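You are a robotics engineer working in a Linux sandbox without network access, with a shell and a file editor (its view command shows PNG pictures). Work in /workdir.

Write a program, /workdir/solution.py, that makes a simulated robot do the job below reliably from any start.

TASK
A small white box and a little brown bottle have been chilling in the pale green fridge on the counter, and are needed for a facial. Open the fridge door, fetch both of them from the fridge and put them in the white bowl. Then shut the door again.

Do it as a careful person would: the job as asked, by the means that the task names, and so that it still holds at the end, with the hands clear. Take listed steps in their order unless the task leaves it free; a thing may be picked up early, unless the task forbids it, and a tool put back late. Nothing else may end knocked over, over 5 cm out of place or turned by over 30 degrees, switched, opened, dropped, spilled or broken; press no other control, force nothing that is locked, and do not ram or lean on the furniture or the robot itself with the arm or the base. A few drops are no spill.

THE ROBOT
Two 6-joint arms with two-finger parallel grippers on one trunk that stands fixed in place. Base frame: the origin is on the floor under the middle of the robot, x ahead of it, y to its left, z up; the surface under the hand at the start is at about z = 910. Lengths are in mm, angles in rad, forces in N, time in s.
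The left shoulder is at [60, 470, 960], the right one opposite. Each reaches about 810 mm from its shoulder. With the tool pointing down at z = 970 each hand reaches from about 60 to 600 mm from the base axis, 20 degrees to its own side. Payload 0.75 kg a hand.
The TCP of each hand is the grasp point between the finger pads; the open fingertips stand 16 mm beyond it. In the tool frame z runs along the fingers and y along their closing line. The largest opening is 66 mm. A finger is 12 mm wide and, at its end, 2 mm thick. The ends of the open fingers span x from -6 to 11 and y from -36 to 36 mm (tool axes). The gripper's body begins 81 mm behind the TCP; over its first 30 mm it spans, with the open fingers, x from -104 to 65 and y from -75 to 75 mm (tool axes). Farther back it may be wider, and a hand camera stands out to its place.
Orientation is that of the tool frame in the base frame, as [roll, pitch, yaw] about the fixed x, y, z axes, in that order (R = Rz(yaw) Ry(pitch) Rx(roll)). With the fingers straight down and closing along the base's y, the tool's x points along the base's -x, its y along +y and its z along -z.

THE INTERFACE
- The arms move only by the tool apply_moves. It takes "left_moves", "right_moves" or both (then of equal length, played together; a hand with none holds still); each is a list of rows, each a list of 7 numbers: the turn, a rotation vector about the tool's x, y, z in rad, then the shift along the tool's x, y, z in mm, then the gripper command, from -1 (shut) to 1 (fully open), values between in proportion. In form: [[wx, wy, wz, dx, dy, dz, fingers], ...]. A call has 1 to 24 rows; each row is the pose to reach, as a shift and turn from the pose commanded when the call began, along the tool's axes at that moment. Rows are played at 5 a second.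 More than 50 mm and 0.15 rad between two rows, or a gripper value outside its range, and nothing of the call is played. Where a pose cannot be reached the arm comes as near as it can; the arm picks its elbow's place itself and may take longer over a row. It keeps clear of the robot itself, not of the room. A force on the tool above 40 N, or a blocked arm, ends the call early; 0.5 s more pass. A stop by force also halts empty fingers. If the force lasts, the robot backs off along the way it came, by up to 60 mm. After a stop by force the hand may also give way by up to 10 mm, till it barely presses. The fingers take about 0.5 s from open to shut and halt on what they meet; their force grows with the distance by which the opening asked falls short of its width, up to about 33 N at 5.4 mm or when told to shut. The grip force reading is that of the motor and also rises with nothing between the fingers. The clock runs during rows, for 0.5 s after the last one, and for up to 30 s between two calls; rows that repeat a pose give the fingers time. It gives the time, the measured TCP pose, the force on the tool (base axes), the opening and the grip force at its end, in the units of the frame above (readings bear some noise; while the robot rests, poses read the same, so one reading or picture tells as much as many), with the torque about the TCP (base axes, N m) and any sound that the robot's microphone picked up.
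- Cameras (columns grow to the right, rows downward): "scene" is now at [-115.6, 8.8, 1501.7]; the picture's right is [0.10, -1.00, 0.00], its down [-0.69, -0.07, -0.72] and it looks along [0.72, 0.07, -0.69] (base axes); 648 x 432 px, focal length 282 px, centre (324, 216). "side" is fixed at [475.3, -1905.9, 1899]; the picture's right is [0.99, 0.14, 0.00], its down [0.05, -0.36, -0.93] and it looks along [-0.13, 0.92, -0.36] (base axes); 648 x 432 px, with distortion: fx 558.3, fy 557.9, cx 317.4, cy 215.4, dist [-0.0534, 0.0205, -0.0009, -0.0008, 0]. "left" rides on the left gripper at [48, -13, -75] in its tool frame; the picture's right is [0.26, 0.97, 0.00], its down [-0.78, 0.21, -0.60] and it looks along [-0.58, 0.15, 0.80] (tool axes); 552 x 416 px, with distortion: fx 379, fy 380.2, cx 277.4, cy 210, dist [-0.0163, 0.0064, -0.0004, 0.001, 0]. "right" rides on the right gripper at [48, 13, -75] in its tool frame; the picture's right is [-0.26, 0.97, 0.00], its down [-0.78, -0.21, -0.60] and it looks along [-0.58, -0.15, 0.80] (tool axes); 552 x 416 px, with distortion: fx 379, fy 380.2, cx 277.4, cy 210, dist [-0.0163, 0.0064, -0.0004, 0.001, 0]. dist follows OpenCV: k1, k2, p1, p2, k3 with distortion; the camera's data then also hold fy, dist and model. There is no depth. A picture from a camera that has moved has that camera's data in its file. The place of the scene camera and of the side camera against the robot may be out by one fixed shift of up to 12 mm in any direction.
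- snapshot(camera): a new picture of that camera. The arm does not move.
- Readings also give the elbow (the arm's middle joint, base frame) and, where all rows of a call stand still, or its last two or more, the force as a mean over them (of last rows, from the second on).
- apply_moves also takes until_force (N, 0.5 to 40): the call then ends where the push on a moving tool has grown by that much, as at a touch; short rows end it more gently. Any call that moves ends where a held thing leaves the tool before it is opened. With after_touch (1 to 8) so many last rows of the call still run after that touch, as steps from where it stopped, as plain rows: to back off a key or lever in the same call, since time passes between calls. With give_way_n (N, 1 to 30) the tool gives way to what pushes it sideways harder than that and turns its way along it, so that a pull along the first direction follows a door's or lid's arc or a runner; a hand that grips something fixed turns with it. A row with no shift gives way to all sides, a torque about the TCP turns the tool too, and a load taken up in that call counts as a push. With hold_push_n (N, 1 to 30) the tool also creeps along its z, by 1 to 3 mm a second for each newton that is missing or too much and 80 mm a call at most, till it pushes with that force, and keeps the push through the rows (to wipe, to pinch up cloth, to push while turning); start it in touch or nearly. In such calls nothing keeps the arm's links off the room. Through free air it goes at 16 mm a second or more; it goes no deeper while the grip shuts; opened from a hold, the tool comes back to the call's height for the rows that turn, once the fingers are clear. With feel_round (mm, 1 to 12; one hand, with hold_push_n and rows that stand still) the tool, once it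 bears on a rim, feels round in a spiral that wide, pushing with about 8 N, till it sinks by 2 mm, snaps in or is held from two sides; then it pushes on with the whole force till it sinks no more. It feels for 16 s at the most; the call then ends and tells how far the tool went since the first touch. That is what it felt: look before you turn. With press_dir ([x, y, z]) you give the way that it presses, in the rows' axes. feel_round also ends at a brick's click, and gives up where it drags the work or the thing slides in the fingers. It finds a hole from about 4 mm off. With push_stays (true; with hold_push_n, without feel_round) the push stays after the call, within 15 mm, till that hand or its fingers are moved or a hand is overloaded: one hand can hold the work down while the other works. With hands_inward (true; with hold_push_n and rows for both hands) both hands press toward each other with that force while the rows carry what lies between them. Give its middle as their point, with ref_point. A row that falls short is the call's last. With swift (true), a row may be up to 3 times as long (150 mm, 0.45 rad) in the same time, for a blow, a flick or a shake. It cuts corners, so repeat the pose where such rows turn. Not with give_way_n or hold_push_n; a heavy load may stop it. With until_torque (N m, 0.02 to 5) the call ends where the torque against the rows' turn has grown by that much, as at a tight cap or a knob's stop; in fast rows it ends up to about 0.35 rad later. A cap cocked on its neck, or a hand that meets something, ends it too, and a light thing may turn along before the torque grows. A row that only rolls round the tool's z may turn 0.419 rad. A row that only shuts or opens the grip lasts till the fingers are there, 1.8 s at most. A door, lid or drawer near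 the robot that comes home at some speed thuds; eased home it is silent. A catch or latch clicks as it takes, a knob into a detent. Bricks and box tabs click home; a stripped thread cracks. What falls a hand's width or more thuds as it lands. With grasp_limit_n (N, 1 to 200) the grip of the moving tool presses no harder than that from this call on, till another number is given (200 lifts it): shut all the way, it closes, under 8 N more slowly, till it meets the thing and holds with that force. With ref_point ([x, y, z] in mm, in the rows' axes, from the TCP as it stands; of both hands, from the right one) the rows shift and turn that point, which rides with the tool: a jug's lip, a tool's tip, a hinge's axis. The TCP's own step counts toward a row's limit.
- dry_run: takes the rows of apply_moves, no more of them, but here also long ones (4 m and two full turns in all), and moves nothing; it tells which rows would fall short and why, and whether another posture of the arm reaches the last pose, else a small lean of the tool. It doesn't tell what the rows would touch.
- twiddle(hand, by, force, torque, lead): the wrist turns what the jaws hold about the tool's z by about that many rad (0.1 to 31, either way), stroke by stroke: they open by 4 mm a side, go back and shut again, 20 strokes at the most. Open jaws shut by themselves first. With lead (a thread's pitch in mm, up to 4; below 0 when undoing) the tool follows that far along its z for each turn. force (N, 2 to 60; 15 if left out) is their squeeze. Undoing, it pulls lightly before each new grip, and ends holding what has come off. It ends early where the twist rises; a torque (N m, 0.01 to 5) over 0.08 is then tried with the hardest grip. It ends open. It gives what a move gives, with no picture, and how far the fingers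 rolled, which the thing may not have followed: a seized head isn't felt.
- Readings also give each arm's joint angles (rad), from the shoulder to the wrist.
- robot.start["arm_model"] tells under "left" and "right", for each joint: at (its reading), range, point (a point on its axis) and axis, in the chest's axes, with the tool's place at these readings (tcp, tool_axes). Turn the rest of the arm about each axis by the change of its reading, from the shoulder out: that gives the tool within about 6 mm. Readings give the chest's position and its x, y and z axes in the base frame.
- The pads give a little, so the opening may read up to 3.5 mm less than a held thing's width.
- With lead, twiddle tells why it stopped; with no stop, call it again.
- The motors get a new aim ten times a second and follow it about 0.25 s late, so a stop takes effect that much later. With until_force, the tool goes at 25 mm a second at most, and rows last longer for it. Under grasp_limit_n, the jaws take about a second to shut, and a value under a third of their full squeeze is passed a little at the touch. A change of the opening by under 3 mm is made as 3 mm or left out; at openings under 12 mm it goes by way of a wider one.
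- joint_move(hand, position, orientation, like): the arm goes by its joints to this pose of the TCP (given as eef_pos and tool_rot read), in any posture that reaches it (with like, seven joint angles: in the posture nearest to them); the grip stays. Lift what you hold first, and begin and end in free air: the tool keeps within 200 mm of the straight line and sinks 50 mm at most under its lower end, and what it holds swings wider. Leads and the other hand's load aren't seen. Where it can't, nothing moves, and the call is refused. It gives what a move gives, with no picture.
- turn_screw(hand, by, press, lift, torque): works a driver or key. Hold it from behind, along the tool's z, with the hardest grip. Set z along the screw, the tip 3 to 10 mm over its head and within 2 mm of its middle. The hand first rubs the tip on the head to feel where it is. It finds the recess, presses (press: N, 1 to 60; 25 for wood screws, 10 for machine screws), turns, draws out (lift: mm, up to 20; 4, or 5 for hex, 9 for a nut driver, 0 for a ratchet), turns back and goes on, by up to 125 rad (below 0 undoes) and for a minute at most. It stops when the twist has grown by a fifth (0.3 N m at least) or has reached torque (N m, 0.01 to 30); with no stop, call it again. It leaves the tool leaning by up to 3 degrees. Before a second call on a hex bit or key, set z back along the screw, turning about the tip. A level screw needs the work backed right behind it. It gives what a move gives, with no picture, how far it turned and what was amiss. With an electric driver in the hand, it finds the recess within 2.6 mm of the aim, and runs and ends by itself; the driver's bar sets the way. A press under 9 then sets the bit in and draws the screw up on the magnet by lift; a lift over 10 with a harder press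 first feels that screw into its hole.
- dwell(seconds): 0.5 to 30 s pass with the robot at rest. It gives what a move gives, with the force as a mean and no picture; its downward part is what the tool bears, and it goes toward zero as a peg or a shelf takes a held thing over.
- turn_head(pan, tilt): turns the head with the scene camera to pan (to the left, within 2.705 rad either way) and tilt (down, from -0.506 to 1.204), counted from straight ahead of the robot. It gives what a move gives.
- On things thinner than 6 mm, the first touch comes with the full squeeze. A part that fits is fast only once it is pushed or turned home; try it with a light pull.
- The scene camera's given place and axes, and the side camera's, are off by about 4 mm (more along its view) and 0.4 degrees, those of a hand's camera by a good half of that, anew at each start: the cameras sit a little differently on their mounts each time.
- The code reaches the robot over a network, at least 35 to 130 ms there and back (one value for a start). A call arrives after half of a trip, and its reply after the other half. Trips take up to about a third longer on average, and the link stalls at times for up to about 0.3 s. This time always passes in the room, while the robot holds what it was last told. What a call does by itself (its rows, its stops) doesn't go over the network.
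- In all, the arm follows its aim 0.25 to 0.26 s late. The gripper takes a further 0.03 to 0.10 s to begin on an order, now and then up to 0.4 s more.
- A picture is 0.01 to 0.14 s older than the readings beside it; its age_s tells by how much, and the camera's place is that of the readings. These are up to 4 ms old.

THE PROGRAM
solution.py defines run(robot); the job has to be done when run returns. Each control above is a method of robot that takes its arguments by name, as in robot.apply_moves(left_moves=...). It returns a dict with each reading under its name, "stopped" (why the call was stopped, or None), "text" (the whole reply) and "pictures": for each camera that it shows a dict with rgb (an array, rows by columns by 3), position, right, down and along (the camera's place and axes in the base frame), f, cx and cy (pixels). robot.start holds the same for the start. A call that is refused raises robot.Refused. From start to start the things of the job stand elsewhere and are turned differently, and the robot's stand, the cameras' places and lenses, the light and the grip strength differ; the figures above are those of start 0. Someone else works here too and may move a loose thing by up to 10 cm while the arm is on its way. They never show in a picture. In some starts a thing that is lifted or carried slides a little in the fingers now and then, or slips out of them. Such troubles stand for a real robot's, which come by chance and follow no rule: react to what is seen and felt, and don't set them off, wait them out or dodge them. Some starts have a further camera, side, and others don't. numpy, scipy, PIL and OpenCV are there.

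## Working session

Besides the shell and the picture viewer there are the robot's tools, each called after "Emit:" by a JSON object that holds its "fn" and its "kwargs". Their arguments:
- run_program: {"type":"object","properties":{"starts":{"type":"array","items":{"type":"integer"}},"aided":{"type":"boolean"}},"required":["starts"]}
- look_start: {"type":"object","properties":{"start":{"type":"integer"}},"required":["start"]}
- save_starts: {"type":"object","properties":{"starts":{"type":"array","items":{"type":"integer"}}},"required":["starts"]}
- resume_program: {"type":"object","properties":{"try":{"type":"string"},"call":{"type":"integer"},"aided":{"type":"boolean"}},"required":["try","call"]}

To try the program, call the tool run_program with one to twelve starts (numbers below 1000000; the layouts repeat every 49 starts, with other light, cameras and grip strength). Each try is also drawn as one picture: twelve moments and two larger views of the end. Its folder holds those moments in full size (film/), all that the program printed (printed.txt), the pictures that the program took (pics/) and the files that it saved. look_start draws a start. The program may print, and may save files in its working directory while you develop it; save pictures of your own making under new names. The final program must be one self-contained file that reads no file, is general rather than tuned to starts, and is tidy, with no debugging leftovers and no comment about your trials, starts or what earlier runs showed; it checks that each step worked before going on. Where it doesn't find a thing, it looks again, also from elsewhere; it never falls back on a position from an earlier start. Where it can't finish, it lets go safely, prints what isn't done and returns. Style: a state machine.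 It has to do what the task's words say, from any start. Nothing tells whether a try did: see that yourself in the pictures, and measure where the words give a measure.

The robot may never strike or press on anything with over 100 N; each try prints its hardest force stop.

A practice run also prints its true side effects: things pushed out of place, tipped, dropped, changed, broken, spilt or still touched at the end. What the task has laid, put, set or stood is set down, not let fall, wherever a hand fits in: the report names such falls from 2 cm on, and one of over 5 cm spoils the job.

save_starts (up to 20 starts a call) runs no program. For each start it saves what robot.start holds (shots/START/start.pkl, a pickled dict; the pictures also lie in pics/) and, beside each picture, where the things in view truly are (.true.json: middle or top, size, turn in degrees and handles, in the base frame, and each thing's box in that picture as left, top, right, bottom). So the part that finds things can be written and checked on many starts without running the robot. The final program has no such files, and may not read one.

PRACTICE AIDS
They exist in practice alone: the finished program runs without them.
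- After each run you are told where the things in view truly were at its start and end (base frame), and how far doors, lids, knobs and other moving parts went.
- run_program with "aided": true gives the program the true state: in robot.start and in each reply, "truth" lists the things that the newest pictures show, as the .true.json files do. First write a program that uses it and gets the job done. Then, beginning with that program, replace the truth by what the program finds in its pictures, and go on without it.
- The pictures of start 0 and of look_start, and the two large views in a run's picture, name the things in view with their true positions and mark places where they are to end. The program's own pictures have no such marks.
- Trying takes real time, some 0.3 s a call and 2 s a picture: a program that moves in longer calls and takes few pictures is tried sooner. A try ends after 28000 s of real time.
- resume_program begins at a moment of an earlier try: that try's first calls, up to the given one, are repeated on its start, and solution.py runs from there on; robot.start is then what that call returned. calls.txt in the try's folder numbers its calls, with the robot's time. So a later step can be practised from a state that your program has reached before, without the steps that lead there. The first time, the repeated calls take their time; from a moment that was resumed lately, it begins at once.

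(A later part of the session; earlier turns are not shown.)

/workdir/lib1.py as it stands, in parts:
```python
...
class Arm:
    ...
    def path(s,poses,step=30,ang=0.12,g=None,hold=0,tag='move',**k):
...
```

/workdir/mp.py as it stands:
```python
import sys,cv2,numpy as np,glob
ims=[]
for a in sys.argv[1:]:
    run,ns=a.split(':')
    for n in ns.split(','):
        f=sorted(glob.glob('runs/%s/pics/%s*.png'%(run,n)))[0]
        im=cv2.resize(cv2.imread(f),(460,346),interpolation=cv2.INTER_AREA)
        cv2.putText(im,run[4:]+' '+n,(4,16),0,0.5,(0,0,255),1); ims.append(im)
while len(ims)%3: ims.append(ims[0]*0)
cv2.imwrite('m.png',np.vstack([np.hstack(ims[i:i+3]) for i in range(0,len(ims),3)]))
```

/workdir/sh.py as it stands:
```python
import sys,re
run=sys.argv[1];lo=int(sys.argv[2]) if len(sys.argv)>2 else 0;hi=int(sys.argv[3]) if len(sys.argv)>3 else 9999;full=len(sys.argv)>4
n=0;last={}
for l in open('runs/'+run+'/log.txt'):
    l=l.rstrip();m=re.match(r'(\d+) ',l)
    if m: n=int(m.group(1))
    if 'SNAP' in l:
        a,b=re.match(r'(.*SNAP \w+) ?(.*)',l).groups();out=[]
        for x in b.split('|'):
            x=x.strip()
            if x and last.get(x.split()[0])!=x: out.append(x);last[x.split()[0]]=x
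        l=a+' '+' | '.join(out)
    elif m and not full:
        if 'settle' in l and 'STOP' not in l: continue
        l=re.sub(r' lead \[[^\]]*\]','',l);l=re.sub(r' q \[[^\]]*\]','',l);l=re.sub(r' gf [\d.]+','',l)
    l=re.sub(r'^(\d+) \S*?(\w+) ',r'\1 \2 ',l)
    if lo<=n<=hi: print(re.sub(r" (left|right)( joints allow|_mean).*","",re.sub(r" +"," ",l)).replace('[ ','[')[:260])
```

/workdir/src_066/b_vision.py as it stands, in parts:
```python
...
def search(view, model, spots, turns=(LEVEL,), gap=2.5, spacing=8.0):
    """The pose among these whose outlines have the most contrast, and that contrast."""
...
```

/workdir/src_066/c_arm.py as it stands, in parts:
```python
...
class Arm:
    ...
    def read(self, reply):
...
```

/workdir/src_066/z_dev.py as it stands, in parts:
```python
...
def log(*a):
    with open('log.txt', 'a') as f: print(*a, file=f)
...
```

Emit:
{"fn": "run_program", "kwargs": {"starts": [3185,3187,3191,3192,3195,3203,3207,3211,3215,3219,3223,3229]}}

```text
start 3185: the program ran to its end; ended at 167 s after 142 calls; force stops 0; side effects: none; picture: runs/066_start3185/film.png
truly, at the start (base frame, mm): skincare fridge door middle [463.0, -49.0, 1070.0], turned to 0.0 degrees (shut 0.0, open 115.0); manicure soak bowl middle [364.0, 211.0, 938.0], turned 3.0 degrees; coconut oil bottle middle [430.0, 510.0, 979.0], turned -90.0 degrees; cooling globe middle [400.0, 410.0, 972.0], turned 90.0 degrees; almond oil bottle middle [430.0, 610.0, 979.0], turned -90.0 degrees; cooling globe middle [520.0, 410.0, 972.0], turned 90.0 degrees; skincare fridge power switch middle [530.0, -189.0, 960.0], turned to -10.0 degrees (shut -10.0, open 10.0); teal wax pot middle [400.0, 730.0, 954.0], turned 90.0 degrees; jade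 roller stone middle [550.0, 295.0, 921.0], turned to 1.6 degrees (shut 0.0, open 360.0); massage oil warmer power switch middle [626.0, 555.0, 945.0], turned to -10.0 degrees (shut -10.0, open 10.0); skincare fridge middle [620.0, -50.0, 1065.0], turned -90.0 degrees; jade roller middle [550.0, 233.0, 918.0], turned 180.0 degrees; massage oil warmer middle [680.0, 550.0, 965.0], turned -90.0 degrees
truly, at the end (base frame, mm): skincare fridge door middle [461.0, -47.0, 1070.0], turned to 0.0 degrees (shut 0.0, open 115.0); lavender oil bottle middle [380.0, 197.0, 960.0], turned 92.0 degrees; manicure soak bowl middle [364.0, 211.0, 938.0], turned 3.0 degrees; eye gel box middle [348.0, 213.0, 966.0], turned 84.0 degrees; coconut oil bottle middle [430.0, 510.0, 979.0], turned -90.0 degrees; cooling globe middle [400.0, 410.0, 972.0], turned 90.0 degrees; almond oil bottle middle [430.0, 610.0, 979.0], turned -90.0 degrees; cooling globe middle [520.0, 410.0, 972.0], turned 90.0 degrees; teal wax pot middle [400.0, 730.0, 954.0], turned 90.0 degrees; jade roller stone middle [550.0, 295.0, 921.0], turned to 1.6 degrees (shut 0.0, open 360.0); skincare fridge power switch middle [527.0, -188.0, 960.0], turned to -10.0 degrees (shut -10.0, open 10.0)
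truly, parts that move: skincare fridge door turns from 0 (shut) to 115 (open) degrees: 0 at the start, 0 to 97.4 on the way, 0 at the end; skincare fridge power switch turns from -10 (shut) to 10 (open) degrees: -10 at the start, -10 to -10 on the way, -10 at the end; jade roller stone turns from 0 (shut) to 360 (open) degrees: 1.6 at the start, 1.6 to 1.6 on the way, 1.6 at the end; massage oil warmer power switch turns from -10 (shut) to 10 (open) degrees: -10 at the start, -10 to -10 on the way, -10 at the end
Both are in the bowl and the door is shut.

start 3187: the program ran to its end; ended at 173 s after 141 calls; force stops 0; side effects: none; picture: runs/066_start3187/film.png
truly, at the start (base frame, mm): skincare fridge door middle [463.0, -49.0, 1070.0], turned to 0.0 degrees (shut 0.0, open 115.0); manicure soak bowl middle [403.0, 282.0, 938.0], turned -23.0 degrees; skincare fridge power switch middle [530.0, -189.0, 960.0], turned to -10.0 degrees (shut -10.0, open 10.0); skincare fridge middle [620.0, -50.0, 1065.0], turned -90.0 degrees; cooling globe middle [400.0, 410.0, 972.0], turned 90.0 degrees; jade roller middle [550.0, 233.0, 918.0], turned 180.0 degrees; jade roller stone middle [550.0, 295.0, 921.0], turned to 1.6 degrees (shut 0.0, open 360.0)
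truly, at the end (base frame, mm): skincare fridge door middle [462.0, -49.0, 1070.0], turned to 0.0 degrees (shut 0.0, open 115.0); lavender oil bottle middle [429.0, 283.0, 960.0], turned 103.0 degrees; manicure soak bowl middle [403.0, 282.0, 938.0], turned -23.0 degrees; eye gel box middle [386.0, 284.0, 966.0], turned 107.0 degrees; coconut oil bottle middle [430.0, 510.0, 979.0], turned -90.0 degrees; cooling globe middle [400.0, 410.0, 972.0], turned 90.0 degrees; almond oil bottle middle [430.0, 610.0, 979.0], turned -90.0 degrees; cooling globe middle [520.0, 410.0, 972.0], turned 90.0 degrees; teal wax pot middle [400.0, 730.0, 954.0], turned 90.0 degrees; jade roller stone middle [550.0, 295.0, 921.0], turned to 1.6 degrees (shut 0.0, open 360.0); skincare fridge power switch middle [529.0, -189.0, 960.0], turned to -10.0 degrees (shut -10.0, open 10.0)
truly, parts that move: skincare fridge door turns from 0 (shut) to 115 (open) degrees: 0 at the start, 0 to 97.7 on the way, 0 at the end; skincare fridge power switch turns from -10 (shut) to 10 (open) degrees: -10 at the start, -10 to -10 on the way, -10 at the end; jade roller stone turns from 0 (shut) to 360 (open) degrees: 1.6 at the start, 1.6 to 1.6 on the way, 1.6 at the end; massage oil warmer power switch turns from -10 (shut) to 10 (open) degrees: -10 at the start, -10 to -10 on the way, -10 at the end
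Both are in the bowl and the door is shut.

start 3191: the program ran to its end; ended at 173 s after 149 calls; force stops 0; side effects: none; picture: runs/066_start3191/film.png
truly, at the start (base frame, mm): skincare fridge door middle [463.0, -49.0, 1070.0], turned to 0.0 degrees (shut 0.0, open 115.0); manicure soak bowl middle [347.0, 194.0, 938.0], turned -43.0 degrees; skincare fridge power switch middle [530.0, -189.0, 960.0], turned to -10.0 degrees (shut -10.0, open 10.0); skincare fridge middle [620.0, -50.0, 1065.0], turned -90.0 degrees; jade roller middle [550.0, 233.0, 918.0], turned 180.0 degrees; cooling globe middle [400.0, 410.0, 972.0], turned 90.0 degrees; jade roller stone middle [550.0, 295.0, 921.0], turned to 1.6 degrees (shut 0.0, open 360.0)
truly, at the end (base frame, mm): skincare fridge door middle [462.0, -50.0, 1070.0], turned to 0.0 degrees (shut 0.0, open 115.0); lavender oil bottle middle [358.0, 190.0, 960.0], turned 81.0 degrees; manicure soak bowl middle [347.0, 194.0, 938.0], turned -43.0 degrees; eye gel box middle [326.0, 197.0, 966.0], turned 71.0 degrees; coconut oil bottle middle [430.0, 510.0, 979.0], turned -90.0 degrees; cooling globe middle [400.0, 410.0, 972.0], turned 90.0 degrees; almond oil bottle middle [430.0, 610.0, 979.0], turned -90.0 degrees; cooling globe middle [520.0, 410.0, 972.0], turned 90.0 degrees; teal wax pot middle [400.0, 730.0, 954.0], turned 90.0 degrees; jade roller stone middle [550.0, 295.0, 921.0], turned to 1.6 degrees (shut 0.0, open 360.0); skincare fridge power switch middle [530.0, -189.0, 960.0], turned to -10.0 degrees (shut -10.0, open 10.0)
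truly, parts that move: skincare fridge door turns from 0 (shut) to 115 (open) degrees: 0 at the start, 0 to 95.8 on the way, 0 at the end; skincare fridge power switch turns from -10 (shut) to 10 (open) degrees: -10 at the start, -10 to -10 on the way, -10 at the end; jade roller stone turns from 0 (shut) to 360 (open) degrees: 1.6 at the start, 1.6 to 1.6 on the way, 1.6 at the end; massage oil warmer power switch turns from -10 (shut) to 10 (open) degrees: -10 at the start, -10 to -10 on the way, -10 at the end
Both are in the bowl and the door is shut.

start 3192: the program ran to its end; ended at 165 s after 145 calls; force stops 0; side effects: none; picture: runs/066_start3192/film.png
truly, at the start (base frame, mm): skincare fridge door middle [463.0, -49.0, 1070.0], turned to 0.0 degrees (shut 0.0, open 115.0); manicure soak bowl middle [341.0, 279.0, 938.0], turned -6.0 degrees; skincare fridge middle [620.0, -50.0, 1065.0], turned -90.0 degrees; cooling globe middle [400.0, 410.0, 972.0], turned 90.0 degrees; jade roller middle [550.0, 233.0, 918.0], turned 180.0 degrees; jade roller stone middle [550.0, 295.0, 921.0], turned to 1.6 degrees (shut 0.0, open 360.0)
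truly, at the end (base frame, mm): skincare fridge door middle [461.0, -49.0, 1070.0], turned to 0.0 degrees (shut 0.0, open 115.0); lavender oil bottle middle [365.0, 269.0, 960.0], turned 102.0 degrees; manicure soak bowl middle [341.0, 279.0, 938.0], turned -6.0 degrees; eye gel box middle [321.0, 278.0, 966.0], turned 84.0 degrees; coconut oil bottle middle [430.0, 510.0, 979.0], turned -90.0 degrees; cooling globe middle [400.0, 410.0, 972.0], turned 90.0 degrees; almond oil bottle middle [430.0, 610.0, 979.0], turned -90.0 degrees; cooling globe middle [520.0, 410.0, 972.0], turned 90.0 degrees; teal wax pot middle [400.0, 730.0, 954.0], turned 90.0 degrees; jade roller stone middle [550.0, 295.0, 921.0], turned to 1.6 degrees (shut 0.0, open 360.0)
truly, parts that move: skincare fridge door turns from 0 (shut) to 115 (open) degrees: 0 at the start, 0 to 96.6 on the way, 0 at the end; jade roller stone turns from 0 (shut) to 360 (open) degrees: 1.6 at the start, 1.6 to 1.6 on the way, 1.6 at the end; massage oil warmer power switch turns from -10 (shut) to 10 (open) degrees: -10 at the start, -10 to -10 on the way, -10 at the end; skincare fridge power switch turns from -10 (shut) to 10 (open) degrees: -10 at the start, -10 to -10 on the way, -10 at the end
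Both are in the bowl and the door is shut.

start 3195: the program ran to its end; ended at 169 s after 141 calls; force stops 0; side effects: none; picture: runs/066_start3195/film.png
truly, at the start (base frame, mm): skincare fridge door middle [463.0, -149.0, 1070.0], turned to 0.0 degrees (shut 0.0, open 115.0); manicure soak bowl middle [345.0, 131.0, 938.0], turned 146.0 degrees; almond oil bottle middle [430.0, 510.0, 979.0], turned -90.0 degrees; coconut oil bottle middle [430.0, 410.0, 979.0], turned -90.0 degrees; cooling globe middle [400.0, 310.0, 972.0], turned 90.0 degrees; teal wax pot middle [400.0, 630.0, 954.0], turned 90.0 degrees; cooling globe middle [520.0, 310.0, 972.0], turned 90.0 degrees; massage oil warmer power switch middle [626.0, 455.0, 945.0], turned to -10.0 degrees (shut -10.0, open 10.0); skincare fridge middle [620.0, -150.0, 1065.0], turned -90.0 degrees; massage oil warmer middle [680.0, 450.0, 965.0], turned -90.0 degrees; top right warming counter drawer middle [477.0, 604.0, 779.0], slid to 0.0 (shut 0.0, open 475.0); jade roller stone middle [550.0, 195.0, 921.0], turned to 1.6 degrees (shut 0.0, open 360.0)
truly, at the end (base frame, mm): skincare fridge door middle [457.0, -146.0, 1070.0], turned to 0.0 degrees (shut 0.0, open 115.0); lavender oil bottle middle [365.0, 123.0, 961.0], turned 83.0 degrees; manicure soak bowl middle [345.0, 131.0, 938.0], turned 146.0 degrees; eye gel box middle [324.0, 126.0, 966.0], turned 106.0 degrees; coconut oil bottle middle [430.0, 410.0, 979.0], turned -90.0 degrees; almond oil bottle middle [430.0, 510.0, 979.0], turned -90.0 degrees; cooling globe middle [400.0, 310.0, 972.0], turned 90.0 degrees; teal wax pot middle [400.0, 630.0, 954.0], turned 90.0 degrees; cooling globe middle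 [520.0, 310.0, 972.0], turned 90.0 degrees; massage oil warmer power switch middle [626.0, 455.0, 945.0], turned to -10.0 degrees (shut -10.0, open 10.0)
truly, parts that move: skincare fridge door turns from 0 (shut) to 115 (open) degrees: 0 at the start, 0 to 97.4 on the way, 0 at the end; massage oil warmer power switch turns from -10 (shut) to 10 (open) degrees: -10 at the start, -10 to -10 on the way, -10 at the end; top right warming counter drawer slides from 0 (shut) to 475 (open) mm: 0 at the start, 0 to 0 on the way, 0 at the end; jade roller stone turns from 0 (shut) to 360 (open) degrees: 1.6 at the start, 1.6 to 1.6 on the way, 1.6 at the end; skincare fridge power switch turns from -10 (shut) to 10 (open) degrees: -10 at the start, -10 to -10 on the way, -10 at the end
Both are in the bowl and the door is shut.

start 3203: the program ran to its end; ended at 202 s after 164 calls; force stops 0; side effects: none; picture: runs/066_start3203/film.png
truly, at the start (base frame, mm): skincare fridge door middle [513.0, 1.0, 1070.0], turned to 0.0 degrees (shut 0.0, open 115.0); manicure soak bowl middle [384.0, 222.0, 938.0], turned 166.0 degrees; cooling globe middle [450.0, 460.0, 972.0], turned 90.0 degrees
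truly, at the end (base frame, mm): skincare fridge door middle [511.0, 2.0, 1070.0], turned to 0.0 degrees (shut 0.0, open 115.0); lavender oil bottle middle [402.0, 210.0, 961.0], turned 97.0 degrees; manicure soak bowl middle [384.0, 222.0, 938.0], turned 166.0 degrees; eye gel box middle [367.0, 226.0, 966.0], turned 87.0 degrees; cooling globe middle [450.0, 460.0, 972.0], turned 90.0 degrees; coconut oil bottle middle [480.0, 560.0, 979.0], turned -90.0 degrees; almond oil bottle middle [480.0, 660.0, 979.0], turned -90.0 degrees; cooling globe middle [570.0, 460.0, 972.0], turned 90.0 degrees; jade roller stone middle [600.0, 345.0, 921.0], turned to 1.6 degrees (shut 0.0, open 360.0)
truly, parts that move: skincare fridge door turns from 0 (shut) to 115 (open) degrees: 0 at the start, 0 to 96.8 on the way, 0 at the end; jade roller stone turns from 0 (shut) to 360 (open) degrees: 1.6 at the start, 1.6 to 1.6 on the way, 1.6 at the end; skincare fridge power switch turns from -10 (shut) to 10 (open) degrees: -10 at the start, -10 to -10 on the way, -10 at the end
Both are in the bowl and the door is shut.

start 3207: the program ran to its end; ended at 180 s after 144 calls; force stops 0; side effects: none; picture: runs/066_start3207/film.png
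truly, at the start (base frame, mm): skincare fridge door middle [463.0, -49.0, 1070.0], turned to 0.0 degrees (shut 0.0, open 115.0); manicure soak bowl middle [308.0, 172.0, 938.0], turned -44.0 degrees; skincare fridge middle [620.0, -50.0, 1065.0], turned -90.0 degrees; jade roller middle [550.0, 233.0, 918.0], turned -180.0 degrees; cooling globe middle [400.0, 410.0, 972.0], turned 90.0 degrees; jade roller stone middle [550.0, 295.0, 921.0], turned to 1.6 degrees (shut 0.0, open 360.0)
truly, at the end (base frame, mm): skincare fridge door middle [460.0, -47.0, 1070.0], turned to 0.0 degrees (shut 0.0, open 115.0); lavender oil bottle middle [328.0, 162.0, 960.0], turned 77.0 degrees; manicure soak bowl middle [308.0, 172.0, 938.0], turned -44.0 degrees; eye gel box middle [286.0, 171.0, 966.0], turned 82.0 degrees; coconut oil bottle middle [430.0, 510.0, 979.0], turned -90.0 degrees; cooling globe middle [400.0, 410.0, 972.0], turned 90.0 degrees; almond oil bottle middle [430.0, 610.0, 979.0], turned -90.0 degrees; cooling globe middle [520.0, 410.0, 972.0], turned 90.0 degrees; teal wax pot middle [400.0, 730.0, 954.0], turned 90.0 degrees; jade roller stone middle [550.0, 295.0, 921.0], turned to 1.6 degrees (shut 0.0, open 360.0)
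truly, parts that move: skincare fridge door turns from 0 (shut) to 115 (open) degrees: 0 at the start, 0 to 97.7 on the way, 0 at the end; jade roller stone turns from 0 (shut) to 360 (open) degrees: 1.6 at the start, 1.6 to 1.6 on the way, 1.6 at the end; skincare fridge power switch turns from -10 (shut) to 10 (open) degrees: -10 at the start, -10 to -10 on the way, -10 at the end
Both are in the bowl and the door is shut.

start 3211: the program ran to its end; ended at 213 s after 181 calls; force stops 0; side effects: none; picture: runs/066_start3211/film.png
truly, at the start (base frame, mm): skincare fridge door middle [563.0, 51.0, 1070.0], turned to 0.0 degrees (shut 0.0, open 115.0); manicure soak bowl middle [487.0, 214.0, 938.0], turned 103.0 degrees; eye gel box middle [600.0, 30.0, 1010.0], turned 90.0 degrees; cooling globe middle [500.0, 510.0, 972.0], turned 90.0 degrees
truly, at the end (base frame, mm): skincare fridge door middle [562.0, 51.0, 1070.0], turned to 0.0 degrees (shut 0.0, open 115.0); lavender oil bottle middle [494.0, 258.0, 960.0], turned 104.0 degrees; manicure soak bowl middle [472.0, 254.0, 938.0], turned 105.0 degrees; eye gel box middle [453.0, 254.0, 966.0], turned 91.0 degrees; cooling globe middle [500.0, 510.0, 972.0], turned 90.0 degrees; coconut oil bottle middle [530.0, 610.0, 979.0], turned -90.0 degrees; almond oil bottle middle [530.0, 710.0, 979.0], turned -90.0 degrees; cooling globe middle [620.0, 510.0, 972.0], turned 90.0 degrees
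truly, parts that move: skincare fridge door turns from 0 (shut) to 115 (open) degrees: 0 at the start, 0 to 95.6 on the way, 0 at the end; jade roller stone turns from 0 (shut) to 360 (open) degrees: 1.6 at the start, 1.6 to 1.6 on the way, 1.6 at the end; skincare fridge power switch turns from -10 (shut) to 10 (open) degrees: -10 at the start, -10 to -10 on the way, -10 at the end; massage oil warmer power switch turns from -10 (shut) to 10 (open) degrees: -10 at the start, -10 to -10 on the way, -10 at the end
Both are in the bowl and the door is shut.

start 3215: the program ran to its end; ended at 278 s after 247 calls; force stops 0; side effects: lavender oil was dropped, not set down; lavender oil bottle was let fall 10 cm into its place; picture: runs/066_start3215/film.png
truly, at the start (base frame, mm): skincare fridge door middle [463.0, -49.0, 1070.0], turned to 0.0 degrees (shut 0.0, open 115.0); manicure soak bowl middle [323.0, 245.0, 938.0], turned 78.0 degrees; coconut oil bottle middle [430.0, 510.0, 979.0], turned -90.0 degrees; cooling globe middle [400.0, 410.0, 972.0], turned 90.0 degrees; almond oil bottle middle [430.0, 610.0, 979.0], turned -90.0 degrees; cooling globe middle [520.0, 410.0, 972.0], turned 90.0 degrees; skincare fridge power switch middle [530.0, -189.0, 960.0], turned to -10.0 degrees (shut -10.0, open 10.0); teal wax pot middle [400.0, 730.0, 954.0], turned 90.0 degrees; skincare fridge middle [620.0, -50.0, 1065.0], turned -90.0 degrees; jade roller stone middle [550.0, 295.0, 921.0], turned to 1.6 degrees (shut 0.0, open 360.0); massage oil warmer power switch middle [626.0, 555.0, 945.0], turned to -10.0 degrees (shut -10.0, open 10.0); jade roller middle [550.0, 233.0, 918.0], turned 180.0 degrees; massage oil warmer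 middle [680.0, 550.0, 965.0], turned -90.0 degrees
truly, at the end (base frame, mm): skincare fridge door middle [314.0, -180.0, 1070.0], turned to 96.0 degrees (shut 0.0, open 115.0); lavender oil bottle middle [386.0, 168.0, 924.0], turned 176.0 degrees; manicure soak bowl middle [323.0, 245.0, 938.0], turned 78.0 degrees; eye gel box middle [337.0, 246.0, 966.0], turned 78.0 degrees; coconut oil bottle middle [430.0, 510.0, 979.0], turned -90.0 degrees; cooling globe middle [400.0, 410.0, 972.0], turned 90.0 degrees; almond oil bottle middle [430.0, 610.0, 979.0], turned -90.0 degrees; cooling globe middle [520.0, 410.0, 972.0], turned 90.0 degrees; teal wax pot middle [400.0, 730.0, 954.0], turned 90.0 degrees; jade roller stone middle [550.0, 295.0, 921.0], turned to 1.6 degrees (shut 0.0, open 360.0); skincare fridge power switch middle [528.0, -187.0, 960.0], turned to -10.0 degrees (shut -10.0, open 10.0)
truly, parts that move: skincare fridge door turns from 0 (shut) to 115 (open) degrees: 0 at the start, 0 to 96 on the way, 96 at the end; skincare fridge power switch turns from -10 (shut) to 10 (open) degrees: -10 at the start, -10 to -10 on the way, -10 at the end; jade roller stone turns from 0 (shut) to 360 (open) degrees: 1.6 at the start, 1.6 to 1.6 on the way, 1.6 at the end; massage oil warmer power switch turns from -10 (shut) to 10 (open) degrees: -10 at the start, -10 to -10 on the way, -10 at the end
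place: the bottle slipped out of the fingers
search: I can't find the bottle
search: I can't find the bottle
search: I can't find the bottle
search: I can't find the bottle
search: I can't find the bottle
pick: the bottle isn't where it seemed to be
Not done: the bottle is not in the bowl; the door may not be shut

start 3219: the program ran to its end; ended at 170 s after 141 calls; force stops 0; side effects: none; picture: runs/066_start3219/film.png
truly, at the start (base frame, mm): skincare fridge door middle [463.0, -49.0, 1070.0], turned to 0.0 degrees (shut 0.0, open 115.0); manicure soak bowl middle [346.0, 208.0, 938.0], turned 163.0 degrees; coconut oil bottle middle [430.0, 510.0, 979.0], turned -90.0 degrees; cooling globe middle [400.0, 410.0, 972.0], turned 90.0 degrees; almond oil bottle middle [430.0, 610.0, 979.0], turned -90.0 degrees; skincare fridge power switch middle [530.0, -189.0, 960.0], turned to -10.0 degrees (shut -10.0, open 10.0); cooling globe middle [520.0, 410.0, 972.0], turned 90.0 degrees; teal wax pot middle [400.0, 730.0, 954.0], turned 90.0 degrees; skincare fridge middle [620.0, -50.0, 1065.0], turned -90.0 degrees; jade roller stone middle [550.0, 295.0, 921.0], turned to 1.6 degrees (shut 0.0, open 360.0); massage oil warmer power switch middle [626.0, 555.0, 945.0], turned to -10.0 degrees (shut -10.0, open 10.0); jade roller middle [550.0, 233.0, 918.0], turned 180.0 degrees; massage oil warmer middle [680.0, 550.0, 965.0], turned -90.0 degrees
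truly, at the end (base frame, mm): skincare fridge door middle [457.0, -46.0, 1070.0], turned to 0.0 degrees (shut 0.0, open 115.0); lavender oil bottle middle [366.0, 198.0, 961.0], turned 89.0 degrees; manicure soak bowl middle [346.0, 208.0, 938.0], turned 163.0 degrees; eye gel box middle [329.0, 209.0, 966.0], turned 79.0 degrees; coconut oil bottle middle [430.0, 510.0, 979.0], turned -90.0 degrees; cooling globe middle [400.0, 410.0, 972.0], turned 90.0 degrees; almond oil bottle middle [430.0, 610.0, 979.0], turned -90.0 degrees; cooling globe middle [520.0, 410.0, 972.0], turned 90.0 degrees; teal wax pot middle [400.0, 730.0, 954.0], turned 90.0 degrees; jade roller stone middle [550.0, 295.0, 921.0], turned to 1.6 degrees (shut 0.0, open 360.0)
truly, parts that move: skincare fridge door turns from 0 (shut) to 115 (open) degrees: 0 at the start, 0 to 96.8 on the way, 0 at the end; skincare fridge power switch turns from -10 (shut) to 10 (open) degrees: -10 at the start, -10 to -10 on the way, -10 at the end; jade roller stone turns from 0 (shut) to 360 (open) degrees: 1.6 at the start, 1.6 to 1.6 on the way, 1.6 at the end; massage oil warmer power switch turns from -10 (shut) to 10 (open) degrees: -10 at the start, -10 to -10 on the way, -10 at the end
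Both are in the bowl and the door is shut.

start 3223: the program ran to its end; ended at 202 s after 171 calls; force stops 0; side effects: none; picture: runs/066_start3223/film.png
truly, at the start (base frame, mm): skincare fridge door middle [513.0, 1.0, 1070.0], turned to 0.0 degrees (shut 0.0, open 115.0); manicure soak bowl middle [487.0, 308.0, 938.0], turned 2.0 degrees; cooling globe middle [450.0, 460.0, 972.0], turned 90.0 degrees
truly, at the end (base frame, mm): skincare fridge door middle [512.0, 2.0, 1070.0], turned to 0.0 degrees (shut 0.0, open 115.0); lavender oil bottle middle [508.0, 306.0, 960.0], turned 97.0 degrees; manicure soak bowl middle [487.0, 308.0, 938.0], turned 2.0 degrees; eye gel box middle [477.0, 300.0, 966.0], turned 105.0 degrees; cooling globe middle [450.0, 460.0, 972.0], turned 90.0 degrees; coconut oil bottle middle [480.0, 560.0, 979.0], turned -90.0 degrees; almond oil bottle middle [480.0, 660.0, 979.0], turned -90.0 degrees; cooling globe middle [570.0, 460.0, 972.0], turned 90.0 degrees
truly, parts that move: skincare fridge door turns from 0 (shut) to 115 (open) degrees: 0 at the start, 0 to 97.1 on the way, 0 at the end; jade roller stone turns from 0 (shut) to 360 (open) degrees: 1.6 at the start, 1.6 to 1.6 on the way, 1.6 at the end; massage oil warmer power switch turns from -10 (shut) to 10 (open) degrees: -10 at the start, -10 to -10 on the way, -10 at the end
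Both are in the bowl and the door is shut.

start 3229: the program ran to its end; ended at 179 s after 147 calls; force stops 2, the hardest at 40 N; side effects: none; picture: runs/066_start3229/film.png
truly, at the start (base frame, mm): skincare fridge door middle [513.0, -99.0, 1070.0], turned to 0.0 degrees (shut 0.0, open 115.0); manicure soak bowl middle [376.0, 141.0, 938.0], turned -4.0 degrees; coconut oil bottle middle [480.0, 460.0, 979.0], turned -90.0 degrees; almond oil bottle middle [480.0, 560.0, 979.0], turned -90.0 degrees; cooling globe middle [450.0, 360.0, 972.0], turned 90.0 degrees; teal wax pot middle [450.0, 680.0, 954.0], turned 90.0 degrees; cooling globe middle [570.0, 360.0, 972.0], turned 90.0 degrees; skincare fridge power switch middle [580.0, -239.0, 960.0], turned to -10.0 degrees (shut -10.0, open 10.0); massage oil warmer power switch middle [676.0, 505.0, 945.0], turned to -10.0 degrees (shut -10.0, open 10.0)
truly, at the end (base frame, mm): skincare fridge door middle [511.0, -97.0, 1070.0], turned to 0.0 degrees (shut 0.0, open 115.0); lavender oil bottle middle [396.0, 133.0, 960.0], turned 87.0 degrees; manicure soak bowl middle [376.0, 141.0, 938.0], turned -4.0 degrees; eye gel box middle [359.0, 135.0, 966.0], turned 109.0 degrees; coconut oil bottle middle [480.0, 460.0, 979.0], turned -90.0 degrees; cooling globe middle [450.0, 360.0, 972.0], turned 90.0 degrees; almond oil bottle middle [480.0, 560.0, 979.0], turned -90.0 degrees; teal wax pot middle [450.0, 680.0, 954.0], turned 90.0 degrees; cooling globe middle [570.0, 360.0, 972.0], turned 90.0 degrees; skincare fridge power switch middle [578.0, -238.0, 960.0], turned to -10.0 degrees (shut -10.0, open 10.0)
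truly, parts that move: skincare fridge door turns from 0 (shut) to 115 (open) degrees: 0 at the start, 0 to 98.9 on the way, 0 at the end; skincare fridge power switch turns from -10 (shut) to 10 (open) degrees: -10 at the start, -10 to -10 on the way, -10 at the end; massage oil warmer power switch turns from -10 (shut) to 10 (open) degrees: -10 at the start, -10 to -10 on the way, -10 at the end; jade roller stone turns from 0 (shut) to 360 (open) degrees: 1.6 at the start, 1.6 to 1.6 on the way, 1.6 at the end
Both are in the bowl and the door is shut.
```

```bash
cd /workdir && python3 sh.py 066_start3215 66 125 | cut -c1-190; ls runs/066_start3215/pics/*.png | sed 's/.*\///; s/.png//' | tr '\n' ' '
```

```text
66 pick l t77 at [423.2 21.3 1072. ] err [-2.2 -0.2 -0.8] F [-3.1 3.9 2.7] w 66.0
67 look SNAP left 
 item [-3.8 -10.5 -8.3] [2.9 8.7 -0.1] q0.80
68 pick l t79 at [459.9 12. 1038.9] err [-2.1 1.4 -5.1] F [-9.8 15.2 -1.5] w 66.0
70 look SNAP left 
 item [-4. -10.1 -5.7] [1.7 6.3 -0.3] q0.70
71 pick l t81 at [485. 4.9 1028.7] err [-0.3 0.4 -2.1] F [-13. 18.9 -2.6] w 46.0
72 look SNAP left 
 item [-4.3 -10. -3.4] [1.4 4.5 -0.2] q0.62
73 pick l t83 at [504. -0.4 1017.5] err [-0.7 0.6 -2.3] F [-14.7 18.7 -3. ] w 46.0
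74 grip l t84 at [505.6 -1.7 1017.8] err [0.9 -0.7 -2. ] F [-5.3 7.5 1.5] w 26.0
== lift
75 carry l t86 at [504.8 -0.6 1030. ] err [2.5 -0.2 -19.8] F [-5.5 12.2 -8. ] w 26.0
76 carry l t86 at [489.4 -0.3 1037. ] err [5. -5. -24.8] F [16.1 -22.1 0.9] w 26.4
77 carry l t88 at [428.4 15.7 1070.1] err [4.8 -6.2 -19.7] F [11.8 -20.4 2.4] w 26.4
== place
78 carry l t89 at [426.2 20. 1043.5] err [2.6 -1.9 -9.2] F [6.1 -13.2 3.3] w 26.4
79 carry l t91 at [361. 128.6 1046. ] err [78.8 -130.5 -6.7] F [1.7 -1.7 1. ] w 0.0 STOP stopped in row 4 (left hand): the held thing left the tool; the commanded pose is now the measured on
!! place: the bottle slipped out of the fingers
== find_item
80 grip l t92 at [361. 128.6 1045.9] err [1.6 -1.1 8. ] F [1.8 -1.7 0.3] w 46.0
81 withdraw l t94 at [288.5 143.6 1137.2] err [1.8 -3.7 -2.8] F [2.5 0.3 -9.5] w 46.0
82 withdraw l t95 at [283. 243.1 1188.6] err [0.8 -6. 8.6] F [3.7 -9.3 8.1] w 46.0
83 travel l t96 at [280.1 295.8 1204.3] err [0.1 -4.2 4.3] F [5.2 -8. 9.7] w 46.0
84 overview SNAP scene 
 see_bowl [327.3 259.5 910. ] q0.98 s0.70
 see_cabinet [623.6 -35.8 910. ] -1.0 q0.84 s0.52
 see_in_fridge bottle [593.2 60.7 1004.5] s0.15
 see_in_fridge box [503.2 -54.8 1010.5] s0.53
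== search
85 sight_bowl l t98 at [282. 260.1 1075.5] err [-0.4 1.2 9.8] F [-0.9 -0.9 7.3] w 66.0
86 overview SNAP scene 
 see_bowl [327.3 258.4 910. ] q0.94 s0.55
87 look SNAP left 
 spot_bowl [-1.1 -10.1 -4.2] [-0.3 1.3 -0. ] q0.98
 marks bottle 0
88 withdraw l t100 at [282.5 257.2 1136.2] err [0.1 -1.7 -3.8] F [2. -2.3 -8.9] w 66.0
89 travel l t101 at [279.3 296.2 1197.9] err [-0.7 -3.8 -2.1] F [0.4 -1.8 -8. ] w 66.0
90 overview SNAP scene 
 see_anywhere bottle False True 528 [392. 140. 924.5] [0.3 1. 0. ] s0.19 q0.53
 see_anywhere bottle False False 486 [348. 184. 956.5] [0. 0. 1.] s0.14 q0.50
 see_anywhere bottle True True 855 [684.5 19.1 972.5] [0.5 0.9 0. ] s0.13 q0.71
 see_anywhere bottle True False 662 [588.7 32.8 1004.5] [0. 0. 1.] s0.07 q0.32
91 look_at l t103 at [366.7 55.6 1152.8] err [-3.1 2.4 3.9] F [-7.1 13.3 -4.3] w 66.0
92 look SNAP left 
 see_anywhere bottle False True 2702 [386.9 137.9 920.3] [-0.9 -0.5 0. ] s0.16 q0.26
 see_anywhere bottle False False 2851 [446.9 -74.1 952.3] [0. 0. 1.] s0.07 q0.07
 see_anywhere bottle True True 1993 [655.8 33.5 968.3] [1. 0. 0.] s0.24 q0.32
 see_anywhere bottle True False 2089 [600. 46.4 1000.3] [0. 0. 1.] s0.16 q0.21
93 look_at l t105 at [320.1 48.4 1130.6] err [0.5 -3. -10.4] F [0.7 1.3 -10.4] w 66.0
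94 look SNAP left 
 see_anywhere bottle False True 6038 [234.9 1.9 920.3] [-0.7 -0.7 0. ] s0.15 q0.11
 see_anywhere bottle False False 5305 [426.9 57.9 952.3] [0. 0. 1.] s0.14 q0.14
 see_anywhere bottle True True 307 [488.1 52.3 968.3] [-1. 0. 0.] s0.09 q0.06
 see_anywhere bottle True False 73 [491.7 28.3 1000.3] [0. 0. 1.] s0.01 q0.00
95 look_at l t107 at [291. 175.8 1143.6] err [-1.4 -4.5 2.6] F [5.5 -12.3 6.2] w 66.0
96 look SNAP left 
 see_anywhere bottle False True 6813 [502.9 281.9 920.3] [1. 0. 0.] s0.24 q0.35
 see_anywhere bottle False False 5796 [482.9 265.9 952.3] [0. 0. 1.] s0.16 q0.18
 see_anywhere bottle True True 160 [507.8 36. 968.3] [-0.7 0.7 0. ] s0.06 q0.06
97 look_at l t110 at [260.5 300. 1146.8] err [-0.7 -2.7 5.8] F [6.1 -7.8 8.2] w 66.0
98 look SNAP left 
 see_anywhere bottle False True 5174 [538.9 169.9 920.3] [-0.3 1. 0. ] s0.20 q0.30
 see_anywhere bottle False False 4595 [474.9 293.9 952.3] [0. 0. 1.] s0.13 q0.14
 see_anywhere bottle True True 309 [539.2 -0.5 968.3] [-0.7 0.7 0. ] s0.09 q0.09
 see_anywhere bottle True False 78 [496. 44.2 1000.3] [0. 0. 1.] s0.01 q0.00
!! search: I can't find the bottle
== find_item
99 grip l t111 at [260.4 300.2 1146.4] err [-0.8 -2.5 5.4] F [6.2 -8. 6.5] w 66.0
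100 withdraw l t112 at [260.4 302. 1158.7] err [-0.8 -0.7 2.7] F [-0.6 3.1 -10.5] w 66.0
101 travel l t113 at [278.2 303.4 1202.3] err [-1.8 3.4 2.3] F [0.7 7.7 -10.9] w 66.0
102 overview SNAP scene 
 see_bowl [327.4 259.5 910. ] q0.98 s0.70
 see_cabinet [623.4 -36.1 910. ] -1.1 q0.86 s0.52
 see_in_fridge bottle [589.3 60.5 1004.5] s0.17
 see_in_fridge box [503.1 -54.8 1010.5] s0.54
== search
103 sight_bowl l t115 at [282.5 261.9 1076.6] err [0. 2.3 10.8] F [-1. -0.1 7.1] w 66.0
104 overview SNAP scene 
 see_bowl [327.4 258.2 910. ] q0.88 s0.57
105 look SNAP left 
 spot_bowl [-0.9 -10.4 -4.2] [-0.4 1.4 0. ] q0.97
 marks bottle 0
106 withdraw l t116 at [282.1 259.5 1137.8] err [-0.4 -0.1 -2.2] F [3.3 -1.1 -8.8] w 66.0
107 travel l t117 at [278.6 296.8 1197.9] err [-1.4 -3.2 -2.1] F [-0.5 -1. -8.5] w 66.0
108 overview SNAP scene 
 see_anywhere bottle False True 527 [392. 140. 924.5] [0.3 1. 0. ] s0.18 q0.56
 see_anywhere bottle False False 481 [344. 184. 956.5] [0. 0. 1.] s0.16 q0.44
 see_anywhere bottle True True 863 [680.7 30.8 972.5] [0.7 0.7 0. ] s0.12 q0.35
 see_anywhere bottle True False 674 [588.8 32.5 1004.5] [0. 0. 1.] s0.07 q0.29
109 look_at l t120 at [367.7 55.2 1152.2] err [-2.2 2.3 3.3] F [-6.5 14.3 -5.7] w 66.0
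110 look SNAP left 
 see_anywhere bottle False True 2671 [399.1 133.6 920.3] [-1. 0. 0.] s0.15 q0.26
 see_anywhere bottle False False 2813 [447.1 -74.4 952.3] [0. 0. 1.] s0.08 q0.07
 see_anywhere bottle True True 1996 [656.1 32.8 968.3] [1. 0. 0.] s0.23 q0.31
 see_anywhere bottle True False 2092 [596.3 45.9 1000.3] [0. 0. 1.] s0.15 q0.19
111 look_at l t122 at [321.8 47.9 1129.6] err [2.1 -3.5 -11.4] F [1.6 0.8 -8.3] w 66.0
112 look SNAP left 
 see_anywhere bottle False True 5994 [423.1 65.6 920.3] [1. -0.3 0. ] s0.16 q0.18
 see_anywhere bottle False False 5247 [427.1 57.6 952.3] [0. 0. 1.] s0.14 q0.14
 see_anywhere bottle True True 322 [488.4 52. 968.3] [-1. 0. 0.] s0.12 q0.06
 see_anywhere bottle True False 80 [488.1 36. 1000.3] [0. 0. 1.] s0.01 q0.00
113 look_at l t124 at [292.9 173.7 1142.7] err [0.2 -6.3 1.7] F [5.4 -12.4 5.5] w 66.0
114 look SNAP left 
 see_anywhere bottle False True 6817 [379.1 169.6 920.3] [0.5 0.9 0. ] s0.23 q0.56
 see_anywhere bottle False False 5783 [483.1 265.6 952.3] [0. 0. 1.] s0.16 q0.16
 see_anywhere bottle True True 174 [512. 31.5 968.3] [-0.7 0.7 0. ] s0.07 q0.08
115 look_at l t126 at [262.6 300.2 1146.7] err [1. -2.1 5.7] F [5.8 -8.3 7.8] w 66.0
116 look SNAP left 
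 see_anywhere bottle False True 5146 [239.1 277.6 920.3] [-1. 0. 0.] s0.21 q0.19
 see_anywhere bottle False False 4575 [475.1 293.6 952.3] [0. 0. 1.] s0.13 q0.13
 see_anywhere bottle True True 308 [539.4 -1. 968.3] [-0.7 0.7 0. ] s0.09 q0.09
 see_anywhere bottle True False 79 [496.2 43.9 1000.3] [0. 0. 1.] s0.01 q0.00
!! search: I can't find the bottle
== find_item
117 grip l t128 at [262.4 300.5 1146.3] err [0.8 -1.8 5.3] F [6.1 -5.9 5.1] w 66.0
118 withdraw l t129 at [262. 303. 1157.3] err [0.4 0.7 1.3] F [1.4 1.2 -10.1] w 66.0
119 travel l t130 at [277.7 303.7 1203. ] err [-2.3 3.7 3. ] F [0.5 7.9 -10.3] w 66.0
120 overview SNAP scene 
 see_bowl [327.2 259.6 910. ] q1.00 s0.70
 see_cabinet [623.4 -36.1 910. ] -1.1 q0.86 s0.52
 see_in_fridge bottle [589.2 60.5 1004.5] s0.16
 see_in_fridge box [503. -54.9 1010.5] s0.54
== pick
 plan box merit 13.8 -20.0 22.5 0.0 room 17 stretch 564
121 pick l t133 at [417.1 -32.8 1072.7] err [-2.3 1.8 4.1] F [-7.3 16.5 -2.4] w 66.0
123 look SNAP left 
 item [-4.2 -8. -2.5] [-1.3 -0.6 1.1] q0.85
124 pick l t136 at [458.2 -47.3 1053.4] err [0.2 -0.4 1. ] F [-11.4 20.2 -2.3] w 66.0
125 look SNAP left 
 item [-3.3 -8.8 -2.5] [-1. 0. 1.2] q0.90
000_left 000_right 000_scene 000_side 004_scene 007_scene 008_left 014_left 017_left 019_left 025_scene 044_scene 051_scene 054_right 058_right 060_right 074_scene 076_left 080_left 082_left 097_scene 099_scene 100_left 103_scene 105_left 107_left 110_left 112_left 117_scene 119_scene 120_left 123_scene 125_left 127_left 130_left 132_left 136_scene 139_left 141_left 144_left 156_scene 157_left 159_scene 160_left 169_scene 170_left 174_scene 176_scene 177_left 180_scene 182_left 184_left 186_left 189_left 193_scene 195_scene 196_left 199_scene 201_left 203_left 205_left 207_left 212_scene 214_scene 215_left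 218_scene 220_left 222_left 224_left 226_left 231_scene 233_scene 234_left 237_scene 239_left 241_left 243_left 245_left 256_left 260_left 265_scene 
```

```bash
cd /workdir && python3 mp.py 066_start3215:082,103,105,107,110,112; cat > /tmp/st4.py <<'E'
import glob,re,os,collections
rows=[]
for d in sorted(glob.glob('runs/0[3-6]*_start*')):
    f=d+'/log.txt'
    if not os.path.exists(f) or d[5:8] in ('036','044','045','046','047'): continue
    L=open(f).read().split('\n')
    for i,l in enumerate(L):
        if l.startswith('   plan bottle'):
            w=None;slip='';ws=[]
            for m in L[i+1:]:
                if m.startswith('== find_item'): break
                if 'pick.grip l' in m: w=float(re.search(r' w ([\d.]+)',m).group(1))
                x=re.search(r'carry l .* w ([\d.]+)',m)
                if x: ws.append(float(x.group(1)))
                if m.startswith('!!') and 'slip' in m: slip=d[5:]
            if w and ws: rows.append((round(w),slip,round(ws[-1])))
            break
c=collections.defaultdict(list)
for w,s,e in rows: c[w].append((s,e))
for w in sorted(c): print(w,len(c[w]),[s for s,e in c[w] if s],sorted(e for s,e in c[w] if abs(e-w)>1))
E
python3 /tmp/st4.py
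```

```text
11 18 ['035_start23'] [0]
12 62 ['035_start12', '035_start45', '043_start394', '052_start17', '052_start2', '052_start40', '052_start5', '052_start9'] [0, 0, 0, 0, 0, 0, 0, 0]
13 6 ['031_start127', '035_start15', '052_start33'] [0, 0, 0]
14 1 [] []
19 6 [] [12]
25 2 [] []
26 8 ['066_start3215'] [0]
```

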